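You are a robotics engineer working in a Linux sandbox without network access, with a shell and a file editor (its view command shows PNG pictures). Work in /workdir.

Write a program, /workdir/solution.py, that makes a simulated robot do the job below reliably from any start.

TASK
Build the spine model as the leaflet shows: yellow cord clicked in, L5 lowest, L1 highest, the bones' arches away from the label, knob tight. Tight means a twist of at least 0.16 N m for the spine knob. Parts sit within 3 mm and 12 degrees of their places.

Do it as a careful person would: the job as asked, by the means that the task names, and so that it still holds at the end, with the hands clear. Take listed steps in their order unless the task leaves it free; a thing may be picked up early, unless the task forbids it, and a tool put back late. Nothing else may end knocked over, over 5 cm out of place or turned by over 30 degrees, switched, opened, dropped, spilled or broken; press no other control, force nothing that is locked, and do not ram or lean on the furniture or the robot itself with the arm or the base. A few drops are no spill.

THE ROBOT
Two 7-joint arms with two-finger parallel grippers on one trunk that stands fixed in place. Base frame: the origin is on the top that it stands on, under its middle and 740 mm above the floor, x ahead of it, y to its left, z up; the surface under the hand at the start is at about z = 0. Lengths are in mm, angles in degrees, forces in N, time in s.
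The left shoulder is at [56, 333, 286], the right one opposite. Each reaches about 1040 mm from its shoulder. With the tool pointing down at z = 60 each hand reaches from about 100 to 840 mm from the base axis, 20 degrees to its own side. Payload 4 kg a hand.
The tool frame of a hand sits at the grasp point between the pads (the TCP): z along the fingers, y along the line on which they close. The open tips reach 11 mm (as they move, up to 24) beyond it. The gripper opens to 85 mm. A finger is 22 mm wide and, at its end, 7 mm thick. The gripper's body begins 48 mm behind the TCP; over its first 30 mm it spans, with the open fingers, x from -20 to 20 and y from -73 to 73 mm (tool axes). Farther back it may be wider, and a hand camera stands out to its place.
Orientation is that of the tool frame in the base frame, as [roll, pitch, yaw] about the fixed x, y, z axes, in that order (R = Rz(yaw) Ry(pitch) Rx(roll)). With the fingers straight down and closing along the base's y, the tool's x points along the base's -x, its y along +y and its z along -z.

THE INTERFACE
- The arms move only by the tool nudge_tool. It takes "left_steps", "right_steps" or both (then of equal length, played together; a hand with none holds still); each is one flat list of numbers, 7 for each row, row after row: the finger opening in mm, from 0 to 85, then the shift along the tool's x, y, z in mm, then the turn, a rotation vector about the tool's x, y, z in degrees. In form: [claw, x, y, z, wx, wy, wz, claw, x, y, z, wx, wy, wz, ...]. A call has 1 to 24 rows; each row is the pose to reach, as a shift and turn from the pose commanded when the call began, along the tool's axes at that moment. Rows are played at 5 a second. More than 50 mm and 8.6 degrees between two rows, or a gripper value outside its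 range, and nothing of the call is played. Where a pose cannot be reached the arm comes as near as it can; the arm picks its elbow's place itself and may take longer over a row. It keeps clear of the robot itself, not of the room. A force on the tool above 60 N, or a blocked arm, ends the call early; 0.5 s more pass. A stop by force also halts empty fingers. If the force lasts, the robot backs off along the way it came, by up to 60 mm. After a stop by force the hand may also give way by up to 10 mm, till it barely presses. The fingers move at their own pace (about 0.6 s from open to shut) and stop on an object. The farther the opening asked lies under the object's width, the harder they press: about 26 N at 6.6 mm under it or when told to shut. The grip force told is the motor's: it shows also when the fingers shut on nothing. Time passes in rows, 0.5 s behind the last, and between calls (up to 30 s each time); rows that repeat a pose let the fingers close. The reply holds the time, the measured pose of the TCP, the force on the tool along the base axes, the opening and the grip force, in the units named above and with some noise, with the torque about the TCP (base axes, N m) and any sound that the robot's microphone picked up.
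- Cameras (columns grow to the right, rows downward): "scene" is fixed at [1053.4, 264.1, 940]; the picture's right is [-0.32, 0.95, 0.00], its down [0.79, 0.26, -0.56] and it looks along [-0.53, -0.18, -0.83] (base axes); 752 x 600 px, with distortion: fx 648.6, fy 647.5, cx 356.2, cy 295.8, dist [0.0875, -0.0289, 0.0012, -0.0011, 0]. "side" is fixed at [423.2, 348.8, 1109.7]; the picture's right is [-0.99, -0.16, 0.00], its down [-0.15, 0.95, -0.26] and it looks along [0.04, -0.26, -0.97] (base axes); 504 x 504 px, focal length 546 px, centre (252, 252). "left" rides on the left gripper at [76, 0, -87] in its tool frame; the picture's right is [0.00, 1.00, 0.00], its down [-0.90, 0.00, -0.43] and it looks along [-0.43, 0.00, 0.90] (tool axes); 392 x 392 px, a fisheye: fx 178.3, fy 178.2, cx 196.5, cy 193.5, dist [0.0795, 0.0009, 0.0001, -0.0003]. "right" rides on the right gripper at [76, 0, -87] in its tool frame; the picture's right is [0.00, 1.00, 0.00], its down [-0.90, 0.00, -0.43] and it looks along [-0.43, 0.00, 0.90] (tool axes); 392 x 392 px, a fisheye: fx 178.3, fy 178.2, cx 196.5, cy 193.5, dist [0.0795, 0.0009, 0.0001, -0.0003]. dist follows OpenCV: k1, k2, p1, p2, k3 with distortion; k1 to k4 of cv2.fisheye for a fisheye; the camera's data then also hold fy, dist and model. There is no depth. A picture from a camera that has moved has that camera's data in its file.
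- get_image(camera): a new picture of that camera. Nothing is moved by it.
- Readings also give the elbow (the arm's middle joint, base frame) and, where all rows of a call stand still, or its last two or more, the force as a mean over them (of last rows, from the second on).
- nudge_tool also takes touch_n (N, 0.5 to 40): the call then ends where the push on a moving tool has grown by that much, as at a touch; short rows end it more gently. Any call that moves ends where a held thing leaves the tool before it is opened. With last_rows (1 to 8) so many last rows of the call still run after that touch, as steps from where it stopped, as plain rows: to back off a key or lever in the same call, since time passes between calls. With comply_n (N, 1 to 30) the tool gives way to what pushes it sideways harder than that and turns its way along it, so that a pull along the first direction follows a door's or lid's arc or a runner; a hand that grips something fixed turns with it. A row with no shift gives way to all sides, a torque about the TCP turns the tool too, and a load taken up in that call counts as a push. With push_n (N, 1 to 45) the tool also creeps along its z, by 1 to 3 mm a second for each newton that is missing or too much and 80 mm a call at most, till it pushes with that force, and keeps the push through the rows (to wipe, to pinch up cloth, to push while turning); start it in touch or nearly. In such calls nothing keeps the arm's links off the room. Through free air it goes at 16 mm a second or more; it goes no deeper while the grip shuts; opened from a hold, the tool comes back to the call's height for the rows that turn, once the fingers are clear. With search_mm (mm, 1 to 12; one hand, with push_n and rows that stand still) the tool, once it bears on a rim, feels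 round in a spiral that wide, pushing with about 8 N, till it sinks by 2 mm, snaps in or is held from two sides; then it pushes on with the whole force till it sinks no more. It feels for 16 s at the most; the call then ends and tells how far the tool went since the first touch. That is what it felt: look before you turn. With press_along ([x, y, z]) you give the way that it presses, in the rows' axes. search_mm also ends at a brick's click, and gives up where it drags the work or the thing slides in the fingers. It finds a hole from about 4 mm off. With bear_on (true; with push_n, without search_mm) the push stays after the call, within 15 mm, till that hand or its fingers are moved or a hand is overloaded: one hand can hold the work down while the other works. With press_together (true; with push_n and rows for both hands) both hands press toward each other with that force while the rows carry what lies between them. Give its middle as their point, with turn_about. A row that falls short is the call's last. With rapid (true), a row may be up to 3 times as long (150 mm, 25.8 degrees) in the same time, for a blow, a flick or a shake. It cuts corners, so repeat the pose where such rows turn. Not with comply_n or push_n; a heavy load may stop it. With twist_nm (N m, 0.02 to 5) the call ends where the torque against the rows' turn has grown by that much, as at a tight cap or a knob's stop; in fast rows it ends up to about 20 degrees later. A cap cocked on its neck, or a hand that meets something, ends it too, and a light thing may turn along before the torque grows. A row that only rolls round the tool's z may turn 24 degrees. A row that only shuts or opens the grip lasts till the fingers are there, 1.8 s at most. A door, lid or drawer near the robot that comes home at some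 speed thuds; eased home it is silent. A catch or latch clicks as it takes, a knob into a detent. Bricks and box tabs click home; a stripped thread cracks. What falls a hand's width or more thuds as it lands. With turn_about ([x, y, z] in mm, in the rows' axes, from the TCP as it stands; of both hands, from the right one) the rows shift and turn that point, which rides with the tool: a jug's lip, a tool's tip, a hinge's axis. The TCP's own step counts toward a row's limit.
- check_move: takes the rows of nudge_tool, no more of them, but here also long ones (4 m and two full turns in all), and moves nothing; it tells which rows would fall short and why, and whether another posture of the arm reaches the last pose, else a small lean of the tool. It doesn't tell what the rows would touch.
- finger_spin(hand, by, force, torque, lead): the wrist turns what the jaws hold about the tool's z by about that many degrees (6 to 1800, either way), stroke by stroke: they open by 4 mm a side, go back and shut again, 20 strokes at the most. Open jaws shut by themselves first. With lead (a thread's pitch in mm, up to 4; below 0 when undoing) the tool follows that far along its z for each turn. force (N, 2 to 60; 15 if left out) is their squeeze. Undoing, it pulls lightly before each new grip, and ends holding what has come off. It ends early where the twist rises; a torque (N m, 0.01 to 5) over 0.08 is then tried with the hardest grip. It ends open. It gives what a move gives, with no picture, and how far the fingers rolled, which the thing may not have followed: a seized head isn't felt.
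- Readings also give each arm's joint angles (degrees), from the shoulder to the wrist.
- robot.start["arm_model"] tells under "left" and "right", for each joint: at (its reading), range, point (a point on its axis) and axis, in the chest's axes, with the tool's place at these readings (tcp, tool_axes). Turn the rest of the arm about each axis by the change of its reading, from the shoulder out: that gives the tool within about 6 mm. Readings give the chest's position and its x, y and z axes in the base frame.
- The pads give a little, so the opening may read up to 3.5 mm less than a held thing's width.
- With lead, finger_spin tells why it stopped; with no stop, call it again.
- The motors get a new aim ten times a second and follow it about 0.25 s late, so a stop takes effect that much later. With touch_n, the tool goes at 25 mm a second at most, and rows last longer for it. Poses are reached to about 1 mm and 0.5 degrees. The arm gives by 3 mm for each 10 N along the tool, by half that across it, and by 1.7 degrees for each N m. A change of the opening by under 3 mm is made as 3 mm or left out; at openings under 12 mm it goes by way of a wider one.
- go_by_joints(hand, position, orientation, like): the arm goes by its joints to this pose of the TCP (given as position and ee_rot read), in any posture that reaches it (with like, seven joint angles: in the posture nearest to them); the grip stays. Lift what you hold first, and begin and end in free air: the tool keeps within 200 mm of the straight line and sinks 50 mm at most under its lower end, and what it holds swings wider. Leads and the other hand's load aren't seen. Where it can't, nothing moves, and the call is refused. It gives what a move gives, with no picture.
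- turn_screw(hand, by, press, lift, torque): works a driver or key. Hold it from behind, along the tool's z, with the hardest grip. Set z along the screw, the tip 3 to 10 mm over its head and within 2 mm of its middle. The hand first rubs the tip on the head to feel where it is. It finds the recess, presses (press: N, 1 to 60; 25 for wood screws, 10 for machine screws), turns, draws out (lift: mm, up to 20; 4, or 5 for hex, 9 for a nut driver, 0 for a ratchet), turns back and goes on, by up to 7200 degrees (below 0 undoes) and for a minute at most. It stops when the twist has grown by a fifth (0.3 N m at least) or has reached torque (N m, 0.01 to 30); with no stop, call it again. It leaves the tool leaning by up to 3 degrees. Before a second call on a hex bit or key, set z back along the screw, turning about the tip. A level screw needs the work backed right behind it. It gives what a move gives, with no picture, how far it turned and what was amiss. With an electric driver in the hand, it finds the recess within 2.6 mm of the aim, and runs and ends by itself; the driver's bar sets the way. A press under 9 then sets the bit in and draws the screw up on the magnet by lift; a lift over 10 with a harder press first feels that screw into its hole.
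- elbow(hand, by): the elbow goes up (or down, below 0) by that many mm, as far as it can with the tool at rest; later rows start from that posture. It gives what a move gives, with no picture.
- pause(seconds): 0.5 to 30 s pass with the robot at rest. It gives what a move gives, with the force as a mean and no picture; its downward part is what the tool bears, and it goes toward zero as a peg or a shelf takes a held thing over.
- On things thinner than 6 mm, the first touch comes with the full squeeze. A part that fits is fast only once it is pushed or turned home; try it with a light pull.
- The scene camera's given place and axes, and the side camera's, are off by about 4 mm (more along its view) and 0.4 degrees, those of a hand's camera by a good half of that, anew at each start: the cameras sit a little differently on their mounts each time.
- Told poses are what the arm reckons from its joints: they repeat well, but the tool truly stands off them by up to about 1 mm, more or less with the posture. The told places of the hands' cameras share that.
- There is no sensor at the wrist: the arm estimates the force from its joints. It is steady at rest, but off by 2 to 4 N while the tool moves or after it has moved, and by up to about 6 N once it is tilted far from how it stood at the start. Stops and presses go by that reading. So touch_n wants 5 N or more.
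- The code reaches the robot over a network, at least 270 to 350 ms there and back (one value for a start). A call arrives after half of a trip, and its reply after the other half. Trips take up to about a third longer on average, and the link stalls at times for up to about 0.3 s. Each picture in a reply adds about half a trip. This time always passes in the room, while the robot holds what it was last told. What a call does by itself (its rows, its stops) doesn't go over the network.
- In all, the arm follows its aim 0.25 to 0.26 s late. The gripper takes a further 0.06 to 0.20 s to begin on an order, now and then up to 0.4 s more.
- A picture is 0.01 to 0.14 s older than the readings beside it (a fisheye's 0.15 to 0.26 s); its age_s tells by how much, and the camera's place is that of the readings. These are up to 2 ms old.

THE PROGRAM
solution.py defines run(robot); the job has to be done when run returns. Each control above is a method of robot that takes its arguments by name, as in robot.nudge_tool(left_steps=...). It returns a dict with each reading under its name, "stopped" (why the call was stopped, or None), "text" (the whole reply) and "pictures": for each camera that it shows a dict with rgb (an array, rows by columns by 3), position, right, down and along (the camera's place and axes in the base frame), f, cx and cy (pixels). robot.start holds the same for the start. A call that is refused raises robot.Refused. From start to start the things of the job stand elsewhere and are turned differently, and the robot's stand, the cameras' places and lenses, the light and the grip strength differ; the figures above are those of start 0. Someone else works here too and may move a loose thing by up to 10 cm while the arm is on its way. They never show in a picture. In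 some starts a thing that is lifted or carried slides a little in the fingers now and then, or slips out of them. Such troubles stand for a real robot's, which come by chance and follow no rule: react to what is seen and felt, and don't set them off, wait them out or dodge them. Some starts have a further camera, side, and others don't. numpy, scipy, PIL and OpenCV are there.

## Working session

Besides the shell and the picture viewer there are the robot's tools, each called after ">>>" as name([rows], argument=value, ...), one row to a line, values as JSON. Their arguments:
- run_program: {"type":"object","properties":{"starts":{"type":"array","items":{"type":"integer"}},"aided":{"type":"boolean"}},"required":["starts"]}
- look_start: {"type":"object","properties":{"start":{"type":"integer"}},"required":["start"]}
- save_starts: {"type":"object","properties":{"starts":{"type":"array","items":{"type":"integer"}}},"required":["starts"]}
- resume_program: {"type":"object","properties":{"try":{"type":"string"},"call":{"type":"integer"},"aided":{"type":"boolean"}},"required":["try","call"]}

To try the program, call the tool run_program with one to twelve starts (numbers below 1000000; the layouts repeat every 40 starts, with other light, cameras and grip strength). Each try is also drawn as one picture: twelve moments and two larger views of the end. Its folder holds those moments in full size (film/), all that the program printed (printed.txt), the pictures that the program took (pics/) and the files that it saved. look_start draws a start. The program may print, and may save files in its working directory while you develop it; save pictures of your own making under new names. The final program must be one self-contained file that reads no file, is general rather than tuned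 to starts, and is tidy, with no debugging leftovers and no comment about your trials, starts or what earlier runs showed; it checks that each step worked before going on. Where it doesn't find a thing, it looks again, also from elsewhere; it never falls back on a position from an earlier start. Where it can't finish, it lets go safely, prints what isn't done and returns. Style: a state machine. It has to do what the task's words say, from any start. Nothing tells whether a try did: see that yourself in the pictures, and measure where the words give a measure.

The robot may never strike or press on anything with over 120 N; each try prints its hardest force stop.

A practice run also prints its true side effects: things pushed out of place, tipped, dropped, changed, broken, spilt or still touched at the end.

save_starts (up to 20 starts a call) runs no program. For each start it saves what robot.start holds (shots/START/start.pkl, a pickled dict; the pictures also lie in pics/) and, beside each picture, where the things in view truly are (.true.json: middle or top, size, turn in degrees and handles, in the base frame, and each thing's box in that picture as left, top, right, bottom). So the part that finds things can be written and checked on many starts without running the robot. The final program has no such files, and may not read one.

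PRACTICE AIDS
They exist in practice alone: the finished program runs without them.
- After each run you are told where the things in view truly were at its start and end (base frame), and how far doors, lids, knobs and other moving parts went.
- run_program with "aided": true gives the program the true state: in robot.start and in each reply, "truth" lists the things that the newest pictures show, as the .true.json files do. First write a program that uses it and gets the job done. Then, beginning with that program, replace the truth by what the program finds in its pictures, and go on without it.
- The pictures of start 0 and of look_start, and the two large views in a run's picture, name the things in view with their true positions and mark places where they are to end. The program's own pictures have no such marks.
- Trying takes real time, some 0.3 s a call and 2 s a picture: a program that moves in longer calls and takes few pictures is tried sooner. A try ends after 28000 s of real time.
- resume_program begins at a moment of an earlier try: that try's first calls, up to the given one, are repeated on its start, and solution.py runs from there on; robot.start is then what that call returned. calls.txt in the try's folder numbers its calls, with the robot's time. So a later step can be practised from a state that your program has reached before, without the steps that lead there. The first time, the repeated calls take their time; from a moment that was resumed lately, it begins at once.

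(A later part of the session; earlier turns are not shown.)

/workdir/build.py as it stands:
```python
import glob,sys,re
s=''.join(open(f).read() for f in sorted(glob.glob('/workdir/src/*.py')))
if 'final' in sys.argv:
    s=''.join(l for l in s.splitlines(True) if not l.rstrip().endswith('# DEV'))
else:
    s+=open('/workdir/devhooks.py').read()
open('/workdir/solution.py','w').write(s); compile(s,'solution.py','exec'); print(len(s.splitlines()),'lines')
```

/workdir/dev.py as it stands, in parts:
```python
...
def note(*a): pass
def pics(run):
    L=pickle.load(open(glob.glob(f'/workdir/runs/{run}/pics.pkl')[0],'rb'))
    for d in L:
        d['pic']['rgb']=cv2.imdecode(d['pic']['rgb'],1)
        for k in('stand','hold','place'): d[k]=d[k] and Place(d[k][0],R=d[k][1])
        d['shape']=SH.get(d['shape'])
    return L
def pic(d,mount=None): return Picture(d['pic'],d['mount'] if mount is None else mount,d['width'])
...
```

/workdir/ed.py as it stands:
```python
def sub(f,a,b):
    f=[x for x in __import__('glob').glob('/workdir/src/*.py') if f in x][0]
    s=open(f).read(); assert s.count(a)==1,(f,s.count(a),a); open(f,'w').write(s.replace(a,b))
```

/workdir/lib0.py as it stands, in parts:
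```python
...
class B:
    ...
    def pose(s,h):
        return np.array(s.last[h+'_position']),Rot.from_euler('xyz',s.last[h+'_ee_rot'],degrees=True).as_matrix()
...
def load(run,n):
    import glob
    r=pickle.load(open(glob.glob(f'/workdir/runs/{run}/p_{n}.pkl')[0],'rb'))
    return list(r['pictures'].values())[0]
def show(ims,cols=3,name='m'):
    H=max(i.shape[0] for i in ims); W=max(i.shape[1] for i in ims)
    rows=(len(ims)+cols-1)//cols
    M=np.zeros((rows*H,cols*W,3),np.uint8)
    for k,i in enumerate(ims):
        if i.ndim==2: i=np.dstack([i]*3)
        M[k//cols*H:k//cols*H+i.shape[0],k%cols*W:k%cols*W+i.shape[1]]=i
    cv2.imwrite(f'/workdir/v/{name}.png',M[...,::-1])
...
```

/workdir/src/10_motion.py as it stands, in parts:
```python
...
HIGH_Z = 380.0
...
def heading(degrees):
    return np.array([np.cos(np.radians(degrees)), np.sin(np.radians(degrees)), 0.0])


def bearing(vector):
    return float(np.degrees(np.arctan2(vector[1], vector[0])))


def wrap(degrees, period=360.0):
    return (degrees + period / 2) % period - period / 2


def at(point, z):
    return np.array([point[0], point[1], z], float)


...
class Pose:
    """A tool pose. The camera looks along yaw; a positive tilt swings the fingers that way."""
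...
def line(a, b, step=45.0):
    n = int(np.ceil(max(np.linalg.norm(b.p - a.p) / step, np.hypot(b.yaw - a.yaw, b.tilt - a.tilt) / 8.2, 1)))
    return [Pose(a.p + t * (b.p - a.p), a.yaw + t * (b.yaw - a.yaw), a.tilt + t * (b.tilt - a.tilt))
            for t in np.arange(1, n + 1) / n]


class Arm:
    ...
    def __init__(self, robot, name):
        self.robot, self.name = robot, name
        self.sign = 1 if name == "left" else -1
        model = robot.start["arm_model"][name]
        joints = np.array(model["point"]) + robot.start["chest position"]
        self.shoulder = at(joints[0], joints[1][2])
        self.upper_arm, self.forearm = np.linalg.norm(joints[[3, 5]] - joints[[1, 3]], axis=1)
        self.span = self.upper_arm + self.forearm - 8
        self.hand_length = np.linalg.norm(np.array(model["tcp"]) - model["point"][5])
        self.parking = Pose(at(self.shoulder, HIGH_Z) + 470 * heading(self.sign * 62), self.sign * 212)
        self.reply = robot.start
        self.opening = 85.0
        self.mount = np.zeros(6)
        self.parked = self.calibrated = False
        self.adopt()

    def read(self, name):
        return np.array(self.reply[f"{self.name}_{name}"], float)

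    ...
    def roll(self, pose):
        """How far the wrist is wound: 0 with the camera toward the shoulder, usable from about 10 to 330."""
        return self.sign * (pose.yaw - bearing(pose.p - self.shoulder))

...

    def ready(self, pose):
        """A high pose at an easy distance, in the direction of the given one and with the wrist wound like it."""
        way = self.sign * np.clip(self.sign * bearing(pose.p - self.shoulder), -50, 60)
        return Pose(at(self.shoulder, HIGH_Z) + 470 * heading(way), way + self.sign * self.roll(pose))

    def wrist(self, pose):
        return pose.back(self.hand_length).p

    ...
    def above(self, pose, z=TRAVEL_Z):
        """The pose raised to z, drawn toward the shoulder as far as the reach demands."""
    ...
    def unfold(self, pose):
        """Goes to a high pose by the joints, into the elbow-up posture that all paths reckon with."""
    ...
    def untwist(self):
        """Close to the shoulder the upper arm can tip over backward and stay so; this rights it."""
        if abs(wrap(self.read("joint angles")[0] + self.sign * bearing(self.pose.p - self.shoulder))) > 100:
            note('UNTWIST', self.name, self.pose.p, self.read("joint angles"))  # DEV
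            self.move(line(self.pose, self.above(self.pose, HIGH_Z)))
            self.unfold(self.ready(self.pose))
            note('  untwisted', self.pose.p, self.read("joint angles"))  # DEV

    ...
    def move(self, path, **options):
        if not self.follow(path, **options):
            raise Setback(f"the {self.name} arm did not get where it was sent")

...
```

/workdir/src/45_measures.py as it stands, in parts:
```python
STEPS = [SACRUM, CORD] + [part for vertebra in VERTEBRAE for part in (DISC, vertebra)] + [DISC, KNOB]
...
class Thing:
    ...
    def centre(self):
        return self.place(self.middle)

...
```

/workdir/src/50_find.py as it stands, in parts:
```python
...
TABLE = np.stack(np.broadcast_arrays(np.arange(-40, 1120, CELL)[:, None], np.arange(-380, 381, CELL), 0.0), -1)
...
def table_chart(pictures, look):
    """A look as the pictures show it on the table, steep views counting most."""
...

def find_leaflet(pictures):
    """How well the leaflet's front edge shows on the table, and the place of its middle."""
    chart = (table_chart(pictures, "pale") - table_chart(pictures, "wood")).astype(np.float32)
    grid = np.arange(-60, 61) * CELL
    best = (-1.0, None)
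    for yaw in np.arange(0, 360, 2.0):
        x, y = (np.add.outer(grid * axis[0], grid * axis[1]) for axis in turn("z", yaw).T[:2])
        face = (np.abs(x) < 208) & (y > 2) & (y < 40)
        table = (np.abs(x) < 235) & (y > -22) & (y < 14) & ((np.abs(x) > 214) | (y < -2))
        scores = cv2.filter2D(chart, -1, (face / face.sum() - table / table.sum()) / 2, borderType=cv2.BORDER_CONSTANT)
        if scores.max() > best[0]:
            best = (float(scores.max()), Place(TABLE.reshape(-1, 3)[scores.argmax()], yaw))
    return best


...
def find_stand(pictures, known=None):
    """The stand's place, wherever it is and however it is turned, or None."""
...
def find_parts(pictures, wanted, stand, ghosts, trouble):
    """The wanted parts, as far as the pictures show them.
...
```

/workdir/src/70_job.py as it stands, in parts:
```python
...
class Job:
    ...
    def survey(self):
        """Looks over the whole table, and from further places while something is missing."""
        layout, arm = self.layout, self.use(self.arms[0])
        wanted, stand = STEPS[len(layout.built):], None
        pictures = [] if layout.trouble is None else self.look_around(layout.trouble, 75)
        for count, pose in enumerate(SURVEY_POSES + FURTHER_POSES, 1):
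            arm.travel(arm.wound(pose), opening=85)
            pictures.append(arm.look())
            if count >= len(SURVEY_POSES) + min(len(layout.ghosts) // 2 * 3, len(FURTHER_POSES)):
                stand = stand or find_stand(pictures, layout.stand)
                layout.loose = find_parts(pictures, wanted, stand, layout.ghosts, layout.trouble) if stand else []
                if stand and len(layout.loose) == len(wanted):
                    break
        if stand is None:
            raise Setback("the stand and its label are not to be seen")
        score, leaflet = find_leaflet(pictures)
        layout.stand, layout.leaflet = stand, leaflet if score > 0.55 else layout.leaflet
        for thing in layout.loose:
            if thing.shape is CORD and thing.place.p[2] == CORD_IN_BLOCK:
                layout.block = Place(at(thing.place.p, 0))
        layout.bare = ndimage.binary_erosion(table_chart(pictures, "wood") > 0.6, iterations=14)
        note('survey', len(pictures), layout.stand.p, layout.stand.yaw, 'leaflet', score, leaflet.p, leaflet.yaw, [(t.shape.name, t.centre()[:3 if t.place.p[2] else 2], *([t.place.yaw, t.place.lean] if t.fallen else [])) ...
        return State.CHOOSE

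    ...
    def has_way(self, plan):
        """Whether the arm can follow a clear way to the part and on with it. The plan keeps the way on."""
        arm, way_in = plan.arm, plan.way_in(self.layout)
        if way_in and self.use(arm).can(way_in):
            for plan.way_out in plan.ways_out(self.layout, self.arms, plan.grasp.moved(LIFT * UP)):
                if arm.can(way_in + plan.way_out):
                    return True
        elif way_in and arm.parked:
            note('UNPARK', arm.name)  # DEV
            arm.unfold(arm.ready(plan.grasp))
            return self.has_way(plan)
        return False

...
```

```bash
cd /workdir; cp solution.py good_031.py; grep -E "SETBACK|SLIP|BUG|search|MOVED|UNTWIST|untwisted|UNPARK|short " runs/031_start*/log.txt | cut -c10-260 | grep -v cannot; echo; grep -v rejected runs/031_start89/log.txt | sed -n '/^22[0-9] /,/^4[0-9][0-9] /p' | cut -c1-300 | head -40
```

```text
start100/log.txt:528 p62 SETBACK approach the disc is not where it was 
start101/log.txt:124 p14 SETBACK approach the sacrum is not where it was 
start102/log.txt:257 p28   short left [678.6 212.8 69.9] 303.5 0.00 [679.1 212.5 70.0] [25.3 58.9 34.8 61.6 -31.8 68.1 -105.6] [390.0 181.0 499.9] 0, 0.0, 1.0]]
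start102/log.txt:257 p28 SLIP L5 [679.1 212.4 44.8] 38.8
start102/log.txt:257 p28 SETBACK pick the L5 has slipped from the fingers 
start102/log.txt:617 p70   short right [582.9 -51.5 71.5] 120.3 0.00 [582.5 -51.9 71.7] [21.3 52.1 -13.4 71.1 12.4 58.4 51.7] [371.1 -215.1 546.0] 0, 0.0, 1.0]]
start102/log.txt:617 p70 SLIP L2 [582.5 -51.5 45.5] 16.4
start102/log.txt:617 p70 SETBACK pick the L2 has slipped from the fingers 
start103/log.txt:382 p41   short left [444.8 -46.4 277.4] 224.8 0.00 [443.5 -44.8 277.6] [49.6 32.5 10.3 67.6 -5.80 80.4 -40.6] [210.9 160.9 639.9] 0, 0.0, 1.0]]
start103/log.txt:382 p41 SLIP disc [443.9 -44.9 255.4] 0.00
start103/log.txt:382 p41 SETBACK carry the disc has slipped from the fingers 
start103/log.txt:740 p85   short right [444.3 -46.4 277.4] 215.7 0.00 [265.2 152.1 67.7] [81.6 45.2 24.8 89.7 -23.0 49.8 7.00] [110.0 -34.0 580.1] 0], [0.0, 0.0, 1.0]]
start103/log.txt:740 p85 SLIP disc [265.5 152.6 44.8] 18.5
start103/log.txt:740 p85 SETBACK carry the disc has slipped from the fingers 
start103/log.txt:860 p101 search [-2.06 1.58 233.6] [-0.80 0.00 1.00]
start104/log.txt:468 p52 SETBACK pick the grip on the disc is 0.0 mm wide 
start83/log.txt:547 p60 UNPARK left
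start83/log.txt:761 p78 UNTWIST left [390.0 -68.3 305.0] [-118.9 -30.4 -155.5 67.7 -12.2 84.0 -45.9]
start83/log.txt:772 p78   untwisted [362.3 -30.0 379.7] [54.2 21.6 7.30 66.2 -2.90 92.3 -55.3]
start89/log.txt:245 p24 UNPARK left
start89/log.txt:349 p24 UNPARK left
start89/log.txt:368 p24 SETBACK choose the L5 is out of reach 
start89/log.txt:1070 p93 search [-0.84 -0.47 235.7] [-1.40 1.00 1.20]
start95/log.txt:401 p41 SLIP disc [436.5 23.2 250.0] 0.00
start95/log.txt:401 p41 SETBACK thread the disc has slipped from the fingers 
start95/log.txt:411 p44 SETBACK check the disc is not in its place 
start95/log.txt:594 p68   short left [609.3 129.6 71.0] 282.5 0.00 [609.7 130.3 70.9] [33.1 51.8 25.8 74.1 -23.3 59.3 -86.6] [342.1 153.8 544.1] 0, 0.0, 1.0]]
start95/log.txt:594 p68 SLIP L3 [609.7 130.3 45.0] 38.2
start95/log.txt:594 p68 SETBACK pick the L3 has slipped from the fingers 
start96/log.txt:141 p14 UNTWIST left [290.9 176.3 305.0] [140.7 -56.0 76.6 100.6 19.0 93.0 85.8]
start96/log.txt:148 p14   untwisted [450.8 69.7 380.0] [39.9 21.5 10.5 66.4 -4.00 92.3 125.0]
start96/log.txt:346 p36 SETBACK approach the L4 is not where it was 
start97/log.txt:111 p13 MOVED stand [395.9 34.0 0.00]
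start98/log.txt:113 p13 MOVED stand [455.5 11.2 0.00]
start99/log.txt:208 p22   short left [328.1 -92.6 225.8] 303.2 0.00 [304.7 7.50 67.3] [62.1 33.4 13.2 113.5 -12.6 34.5 13.1] [174.2 126.9 635.9] 0, 0.0, 1.0]]
start99/log.txt:208 p22 SLIP disc [304.5 7.81 45.3] 10.0
start99/log.txt:208 p22 SETBACK carry the disc has slipped from the fingers 
start99/log.txt:522 p60   short right [442.3 39.0 281.0] 138.4 0.00 [586.7 -2.40 128.7] [25.0 52.2 -15.4 59.5 12.7 69.9 34.6] [362.0 -195.0 544.9] 0, 0.0, 1.0]]
start99/log.txt:522 p60 SLIP L3 [586.4 -3.10 102.9] 0.00
start99/log.txt:522 p60 SETBACK carry the L3 has slipped from the fingers 
start99/log.txt:680 p79 MOVED disc [200.8 -185.4 0.00]
start99/log.txt:746 p90 SETBACK approach the disc is not where it was 
start99/log.txt:867 p106   short left [442.3 38.7 282.0] 303.1 0.00 [666.4 2.40 72.6] [36.3 67.0 28.7 38.6 -26.7 78.6 -85.2] [376.9 105.1 447.1] 0], [0.0, 0.0, 1.0]]
start99/log.txt:867 p106 SLIP L1 [666.7 3.33 44.7] 0.00
start99/log.txt:867 p106 SETBACK carry the L1 has slipped from the fingers 
start99/log.txt:965 p119   short left [117.7 20.1 62.7] 107.8 -35.0 [118.9 18.9 99.1] [175.4 -69.6 94.7 132.7 55.9 42.8 38.4] [452.1 349.0 437.8] 0, 0.0, 1.0]]
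start99/log.txt:965 p119 SETBACK approach the left arm did not get where it was sent 
start99/log.txt:1089 p134 UNTWIST left [444.6 89.9 305.0] [-120.4 -26.2 -131.9 80.6 -19.4 81.8 -98.1]
start99/log.txt:1099 p134   untwisted [459.4 81.4 380.0] [37.5 21.7 9.70 66.2 -3.80 92.4 -115.4]
start99/log.txt:1141 p138 search [-1.39 -0.07 236.1] [0.50 -0.30 0.60]

221 p23 stand [239.8 213.1 0.00] 0.53 [239.8 213.0 0.00] 22.0 1.00
221 p23 held disc 0.90 [-0.76 0.11 0.70] [0.04 2.06 -0.43]
226 p23 stud disc [0.00 0.00] [0.23 0.38 232.1] [-0.90 -1.30 0.70]
230 p23 rod (0 0 0) [-0.22 0.92 176.2] 175.5 [-1.80 2.30 2.70]
232 p23   reply thread [240.1 212.6 198.8] 58.4 (heard: thud)
235 p24 seated disc 0.88 
245 p24   cannot 27 left hand would fall short: row 7, 8, 9, 10, 11, 12, 13, 14, 15 (row 7: joint 6 at its end (1 is at the shoulder); short by 25.0 mm and 3.0 degrees; another posture of the arm reaches the last pose)
245 p24 UNPARK left
324 p24   cannot 40 left hand would fall short: row 8, 9, 10, 11, 12, 13, 14, 15, 16 (row 8: joint 6 at its end (1 is at the shoulder); short by 8.0 mm and 8.0 degrees; another posture of the arm reaches the last pose)
324 p24   cannot 38 left hand would fall short: row 8, 9, 10, 11, 12, 13, 14, 15, 16, 17, 18 (row 8: joint 6 at its end (1 is at the shoulder); short by 4.0 mm and 3.0 degrees; another posture of the arm reaches the last pose)
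349 p24   drift left [-2.45 -0.59 -2.30]
349 p24   cannot 25 left hand would fall short: row 8, 9, 10, 11, 12, 13, 14 (row 8: joint 6 at its end (1 is at the shoulder); short by 18.0 mm and 2.0 degrees; another posture of the arm reaches the last pose)
349 p24 UNPARK left
368 p24   cannot 40 left hand would fall short: row 12, 13, 14 (row 12: joint 6 at its end (1 is at the shoulder); short by 9.0 mm and 8.0 degrees; another posture of the arm reaches the last pose)
368 p24   cannot 35 left hand would fall short: row 8, 9, 10, 11, 12, 13, 14, 15, 16, 17, 18, 19 (row 8: joint 6 at its end (1 is at the shoulder); short by 7.0 mm and 6.0 degrees; another posture of the arm reaches the last pose)
368 p24   cannot 35 left hand would fall short: row 8, 9, 10, 11, 12, 13, 14, 15, 16, 17, 18, 19 (row 8: joint 6 at its end (1 is at the shoulder); short by 7.0 mm and 5.0 degrees; another posture of the arm reaches the last pose)
368 p24   cannot 40 left hand would fall short: row 8, 9, 10, 11, 12, 13 (row 8: joint 6 at its end (1 is at the shoulder); short by 7.0 mm and 7.0 degrees; another posture of the arm reaches the last pose)
368 p24   cannot 40 left hand would fall short: row 7, 8, 9, 10, 11, 12, 13, 14, 15, 16 (row 7: joint 6 at its end (1 is at the shoulder); short by 6.0 mm and 4.0 degrees; another posture of the arm reaches the last pose)
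368 p24 SETBACK choose the L5 is out of reach 
402 p25   drift left [2.00 -1.40 -0.70]
```

```bash
cd /workdir; sed -n '/^235 p24 seated/,/plan L5/p' runs/031_start89/log.txt | cut -c1-170 | awk '{k=$1" "$3" "$5" "$6; if($3=="rejected"){ if(k==last){n++; s=s" "$7"/"$8; next} } if(s) print "      +"substr(s,1,200); s=""; last=k; print}' | head -60; awk '$2>234 && $2<410' runs/031_start89/calls.txt | awk '{printf "%s:%s:%s ", $1,$2,substr($4,1,5)}'; python - <<'E'
import pickle
s=pickle.load(open('/workdir/shots/9/start.pkl','rb'))
print(s['arm_model']['left']['range'])
E
```

```text
235 p24 seated disc 0.88 
245 p24   rejected L5 left True 270 -15 222.8
      + 170/-15
245 p24   rejected L5 right True 270 -35 185.0
      + 262/-35 278/-35 270/-42 262/-42 278/-42 270/-49 262/-49 278/-49 270/-56 286/-35 254/-35
245 p24   rejected L5 left True 270 -15 219.6
      + 262/-15 278/-15 262/-15 198/-15 162/-15 178/-15 190/-15 270/-25 270/-25 190/-25 170/-25 90/15 -10/15 90/15 262/-25 278/-25 262/-25 278/-25 182/-25 198/-25 162/-25 178/-25 278/-15 82/15 98/15 82/15 -1
245 p24   rejected L5 right True 262 -56 193.0
      + 278/-56 270/-63 254/-42 286/-42 262/-63 278/-63 254/-49 286/-49 254/-56 286/-56 254/-63 286/-63 294/-35 82/30
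245 p24   rejected L5 left True 2 15 315.2
      + 262/-42 278/-42 162/-42 178/-42 254/-25 286/-25 254/-25 286/-25 174/-25 206/-25 154/-25 186/-25 270/-49 170/-49 74/15 106/15 6/15 -26/15 74/15 90/30 90/30
245 p24   cannot 27 left hand would fall short: row 7, 8, 9, 10, 11, 12, 13, 14, 15 (row 7: joint 6 at its end (1 is at the shoulder); short by 25.0 mm and 3.0 degrees; a
245 p24 UNPARK left
324 p24   rejected L5 left True -10 30 297.9
      + 18/15 262/-49 278/-49 162/-49 178/-49 270/-56 170/-56 254/-35 286/-35 154/-35 186/-35
324 p24   cannot 40 left hand would fall short: row 8, 9, 10, 11, 12, 13, 14, 15, 16 (row 8: joint 6 at its end (1 is at the shoulder); short by 8.0 mm and 8.0 degrees; a
324 p24   rejected L5 left True 82 30 34.9
324 p24   cannot 38 left hand would fall short: row 8, 9, 10, 11, 12, 13, 14, 15, 16, 17, 18 (row 8: joint 6 at its end (1 is at the shoulder); short by 4.0 mm and 3.0 de
324 p24   rejected L5 left True 98 30 51.0
      + -18/30 -2/30 262/-56 278/-56 162/-56 178/-56 270/-63 170/-63 254/-42 286/-42 154/-42 186/-42 246/-15 294/-15 246/-15 214/-15 194/-15 262/-63 162/-63 278/-63 254/-49 286/-49 186/-49 154/-49
349 p24   drift left [-2.45 -0.59 -2.30]
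349 p24   rejected L5 right True 90 30 4.95
      + 246/-42 294/-42 246/-49 294/-49 246/-35 246/-56 294/-56 246/-63 294/-63
349 p24   rejected L5 left True 246 -25 198.8
      + 294/-25 246/-25 194/-25 74/30 106/30
349 p24   cannot 25 left hand would fall short: row 8, 9, 10, 11, 12, 13, 14 (row 8: joint 6 at its end (1 is at the shoulder); short by 18.0 mm and 2.0 degrees; another 
349 p24 UNPARK left
368 p24   rejected L5 left True -26 30 281.9
      + 6/30 114/15 254/-56 286/-56 186/-56 18/30 -10/45 254/-63 186/-63 246/-35 294/-35 194/-35 66/15 14/15 -18/45 -2/45 154/-56 166/-25 294/-25
368 p24   cannot 40 left hand would fall short: row 12, 13, 14 (row 12: joint 6 at its end (1 is at the shoulder); short by 9.0 mm and 8.0 degrees; another posture of the
368 p24   rejected L5 left True 66 15 15.4
      + 246/-42 294/-42 194/-42 246/-49 294/-49 194/-49 286/-63
368 p24   cannot 35 left hand would fall short: row 8, 9, 10, 11, 12, 13, 14, 15, 16, 17, 18, 19 (row 8: joint 6 at its end (1 is at the shoulder); short by 7.0 mm and 6.
368 p24   rejected L5 left True 114 30 67.1
      + 6/45 238/-15 222/-15 202/-15 -26/45 246/-56 194/-56
368 p24   cannot 35 left hand would fall short: row 8, 9, 10, 11, 12, 13, 14, 15, 16, 17, 18, 19 (row 8: joint 6 at its end (1 is at the shoulder); short by 7.0 mm and 5.
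368 p24   rejected L5 left True 114 30 63.9
368 p24   cannot 40 left hand would fall short: row 8, 9, 10, 11, 12, 13 (row 8: joint 6 at its end (1 is at the shoulder); short by 7.0 mm and 7.0 degrees; another postu
368 p24   rejected L5 left True 66 30 18.8
      + 246/-63 194/-63 14/30 238/-25 302/-25 202/-25
368 p24   cannot 40 left hand would fall short: row 7, 8, 9, 10, 11, 12, 13, 14, 15, 16 (row 7: joint 6 at its end (1 is at the shoulder); short by 6.0 mm and 4.0 degrees
368 p24   rejected L5 left True 66 30 15.5
      + 294/-56 202/-35 202/-42 22/15 202/-49 58/15 14/45 294/-63 22/30 22/45
368 p24 SETBACK choose the L5 is out of reach 
402 p25   drift left [2.00 -1.40 -0.70]
407 p27   drift left [-0.60 2.40 1.10]
411 p29 stand [238.3 213.2 0.00] 0.74 [238.4 213.0 0.00] 23.1 1.00
411 p29 stand [238.4 213.2 0.00] 0.76 [238.4 213.0 0.00] 23.0 1.00
411 p29 survey 5 [238.4 213.0 0.00] 23.0 leaflet 0.89 [656.0 -168.0 0.00] 178.0 ((disc [223.2 -10.3]) (disc [227.0 -222.3]) (disc [423.1 -110.5]) (disc [441.5 174.7]) (di
411 p29 plan L5 left fetch [0.00 -1.00 14.0] 270 -15 [765.2 185.0 26.4] 222.1 [482.7 -56.0 71.4] 222.5 0 11 [25.9 35.8 -43.1 60.8 23.5 91.2 27.2]
96:234.9:nudge 97:235.2:get_i 98:242.8:nudge 99:244.7:nudge 100:245.1:check 101:245.8:check 102:246.4:check 103:247.1:check 104:247.8:check 105:248.7:check 106:249.4:check 107:250.2:check 108:251.0:check 109:251.9:check 110:252.8:check 111:253.5:check 112:254.2:check 113:255.0:check 114:255.5:check 115:256.1:check 116:256.7:check 117:257.5:check 118:258.1:check 119:258.8:check 120:259.4:check 121:260.0:check 122:260.7:check 123:261.3:check 124:261.9:check 125:262.6:check 126:263.3:check 127:264.1:check 128:264.9:check 129:265.6:check 130:266.4:check 131:267.1:check 132:267.7:check 133:268.4:check 134:269.2:check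 135:270.0:check 136:270.6:check 137:271.2:check 138:271.9:check 139:272.6:check 140:273.3:check 141:274.0:check 142:274.6:check 143:275.3:check 144:275.9:check 145:276.6:check 146:277.3:check 147:278.1:check 148:278.7:check 149:279.4:check 150:280.0:check 151:280.8:check 152:281.5:check 153:282.2:check 154:282.8:check 155:283.4:check 156:284.2:check 157:284.9:check 158:285.6:check 159:286.3:check 160:287.2:check 161:287.9:check 162:288.7:check 163:289.5:check 164:290.4:check 165:291.2:check 166:291.8:check 167:292.6:check 168:293.4:check 169:294.2:check 170:294.9:check 171:295.9:check 172:296.8:check 173:297.4:check 174:298.3:check 175:299.1:check 176:299.8:check 177:300.3:check 178:301.0:check 179:301.7:check 180:302.6:check 181:303.4:check 182:304.1:check 183:304.8:check 184:305.6:check 185:306.4:check 186:307.2:check 187:307.9:check 188:308.6:check 189:309.2:check 190:310.0:check 191:310.8:check 192:311.6:check 193:312.4:check 194:313.2:check 195:314.0:check 196:314.6:check 197:315.3:check 198:323.5:go_by 199:324.1:check 200:324.6:check 201:325.3:check 202:325.8:check 203:326.4:check 204:327.0:check 205:327.6:check 206:328.2:check 207:328.9:check 208:329.4:check 209:330.1:check 210:330.7:check 211:331.2:check 212:331.7:check 213:332.2:check 214:332.7:check 215:333.2:check 216:333.8:check 217:334.4:check 218:334.9:check 219:335.5:check 220:336.1:check 221:336.8:check 222:337.3:check 223:337.8:check 224:338.4:check 225:338.9:check 226:339.4:check 227:340.0:check 228:340.6:check 229:341.2:check 230:341.8:check 231:342.4:check 232:343.0:check 233:343.5:check 234:344.0:check 235:344.6:check 236:345.2:check 237:349.2:nudge 238:349.7:check 239:350.4:check 240:351.1:check 241:351.7:check 242:352.3:check 243:353.1:check 244:353.8:check 245:354.5:check 246:355.1:check 247:355.8:check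 248:356.4:check 249:357.0:check 250:357.6:check 251:358.2:check 252:358.8:check 253:359.3:check 254:359.9:check 255:367.6:go_by 256:368.0:check 257:368.5:check 258:369.0:check 259:369.6:check 260:370.0:check 261:370.5:check 262:370.9:check 263:371.5:check 264:372.0:check 265:372.5:check 266:373.0:check 267:373.5:check 268:373.9:check 269:374.4:check 270:375.0:check 271:375.5:check 272:376.0:check 273:376.6:check 274:377.1:check 275:377.6:check 276:378.1:check 277:378.5:check 278:379.1:check 279:379.6:check 280:380.2:check 281:380.7:check 282:381.2:check 283:381.8:check 284:382.4:check 285:382.9:check 286:383.4:check 287:383.9:check 288:384.4:check 289:384.9:check 290:385.4:check 291:385.9:check 292:386.5:check 293:386.9:check 294:387.4:check 295:387.9:check 296:388.4:check 297:388.8:check 298:389.3:check 299:389.7:check 300:390.2:check 301:390.7:check 302:391.1:check 303:391.6:check 304:392.0:check 305:392.4:check 306:392.9:check 307:393.4:check 308:393.9:check 309:394.3:check 310:394.8:check 311:398.3:nudge 312:398.6:get_i 313:401.6:nudge 314:401.9:get_i 315:404.8:nudge 316:405.1:get_i 317:407.3:nudge 318:407.7:get_i [[-175.0, 175.0], [-126.0, 126.0], [-175.0, 175.0], [2.0, 145.0], [-175.0, 175.0], [-117.0, 117.0], [-175.0, 175.0]]
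```

```bash
cd /workdir; python - <<'E'
from ed import sub
sub('job', '''        elif way_in and arm.parked:
            note('UNPARK', arm.name)  # DEV
            arm.unfold(arm.ready(plan.grasp))
            return self.has_way(plan)
''', '')
sub('motion', '''    def ready(self, pose):
        """A high pose at an easy distance, in the direction of the given one and with the wrist wound like it."""
        way = self.sign * np.clip(self.sign * bearing(pose.p - self.shoulder), -50, 60)
        return Pose(at(self.shoulder, HIGH_Z) + 470 * heading(way), way + self.sign * self.roll(pose))

''', '')
sub('motion', '''        if abs(wrap(self.read("joint angles")[0] + self.sign * bearing(self.pose.p - self.shoulder))) > 100:
            note('UNTWIST', self.name, self.pose.p, self.read("joint angles"))  # DEV
            self.move(line(self.pose, self.above(self.pose, HIGH_Z)))
            self.unfold(self.ready(self.pose))
''', '''        outward = self.sign * bearing(self.pose.p - self.shoulder)
        if abs(wrap(self.read("joint angles")[0] + outward)) > 100:
            note('UNTWIST', self.name, self.pose.p, self.read("joint angles"))  # DEV
            self.move(line(self.pose, self.above(self.pose, HIGH_Z)))
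            self.unfold(self.aloft(np.clip(outward, -50, 60), self.roll(self.pose)))
''')
sub('motion', '''        self.parking = Pose(at(self.shoulder, HIGH_Z) + 470 * heading(self.sign * 62), self.sign * 212)
''', '''        self.parking = self.aloft(62, 150)
''')
sub('motion', '''    def wrist(self, pose):''', '''    def aloft(self, outward, roll):
        """A high pose at an easy distance, swung so many degrees out to the arm's own side."""
        return Pose(at(self.shoulder, HIGH_Z) + 470 * heading(self.sign * outward), self.sign * (outward + roll))

    def wrist(self, pose):''')
sub('job', '''        layout.bare = ndimage.binary_erosion(table_chart(pictures, "wood") > 0.6, iterations=14)
''', '''        layout.bare = find_bare(pictures, layout.loose)
''')
sub('find', '''def find_leaflet(pictures):''', '''def find_bare(pictures, things):
    """Where the table has wide room, once the given things are taken away."""
    bare = table_chart(pictures, "wood") > 0.6
    for thing in things:
        bare |= np.linalg.norm(TABLE - at(thing.centre(), 0), axis=2) < thing.shape.radius + 20
    return ndimage.binary_erosion(bare, iterations=14)


def find_leaflet(pictures):''')
E
python build.py; cat dev.py | head -40; cat > /tmp/a.py <<'E'
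from dev import *
import lib0
ims=[]
for run in ['031_start89','031_start99','031_start102','031_start96']:
    D=pics(run); P=[pic(d) for d in D[:5]]
    st=find_stand(P); th=find_parts(P,STEPS,st,[],None)
    old=ndimage.binary_erosion(table_chart(P,"wood")>0.6,iterations=14); new=find_bare(P,th)
    w=table_chart(P,"wood")
    im=np.dstack([w*120+old*130,w*120+new*130,w*120]).astype(np.uint8)
    ims.append(cv2.resize(im[::-1,::-1],None,fx=2,fy=2,interpolation=cv2.INTER_NEAREST))
lib0.show(ims,4)
E
python - < /tmp/a.py > /dev/null; ls v/m.png
```

```text
1891 lines
import glob,pickle,sys
import lib0
from lib0 import show,data,ortho
for f in sorted(glob.glob('/workdir/src/*.py')):
    exec(compile(open(f).read(),f,'exec'))
X,Y=np.eye(3)[:2]
def cpic(run,d):
    return Picture(d['pic'],pickle.load(open(glob.glob(f'/workdir/runs/{run}/mount_{d["arm"]}.pkl')[0],'rb')))
def cortho(P,pl,z,x0,x1,y0,y1,res,grid=10):
    a=np.arange(x0,x1,res); b=np.arange(y1,y0,-res)
    L=np.stack(np.broadcast_arrays(a[None,:],b[:,None],z),-1)
    uv=P.project(pl(L)).astype(np.float32)
    im=cv2.remap(np.ascontiguousarray(P.data['rgb']),uv[...,0],uv[...,1],cv2.INTER_CUBIC)
    if grid:
        for g in np.arange(np.ceil(x0/grid)*grid,x1,grid):
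            for h in np.arange(np.ceil(y0/grid)*grid,y1,grid):
                cv2.circle(im,(int(round((g-x0)/res)),int(round((y1-h)/res))),1 if (g or h) else 3,(255,0,0),-1)
    return im
LEVEL={(88,86):5,(84,86):4,(90,85):3,(82,85):2,(74,84):1}
def level(t): return LEVEL[tuple(int(v) for v in t['size'][:2])]
def tplace(t):
    n=t['name']; pl=Place(at(t['centre'],0),t['yaw'])
    if n=='vertebra': return Place(pl([0,-(t['size'][1]-31-level(t))/2,0]),t['yaw'])
    if n=='sacrum': return Place(pl([0,-11,0]),t['yaw'])
    return pl
def shots():
    from stats import truth
    import os
    for s in sorted(int(x) for x in os.listdir('/workdir/shots')):
        st=pickle.load(open(f'/workdir/shots/{s}/start.pkl','rb'))
        yield s,[Picture(st['pictures'][c],np.zeros(6)) for c in('left','right')],truth(s)
KIND={'spinal disc':DISC,'sacrum':SACRUM,'spine knob':KNOB,'yellow nerve cord':CORD}
def tshape(t): return VERTEBRAE[5-level(t)] if t['name']=='vertebra' else KIND.get(t['name'])
def tlayout(T):
    L=Layout()
    for t in T:
        sh=tshape(t)
        if sh is CORD: L.block=Place(at(t["centre"],0)); L.loose.append(Thing(CORD,Place(at(t["centre"],6))))
        elif sh: L.loose.append(Thing(sh,tplace(t)))
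        elif t['name']=='spine stand': L.stand=tplace(t)
v/m.png
```

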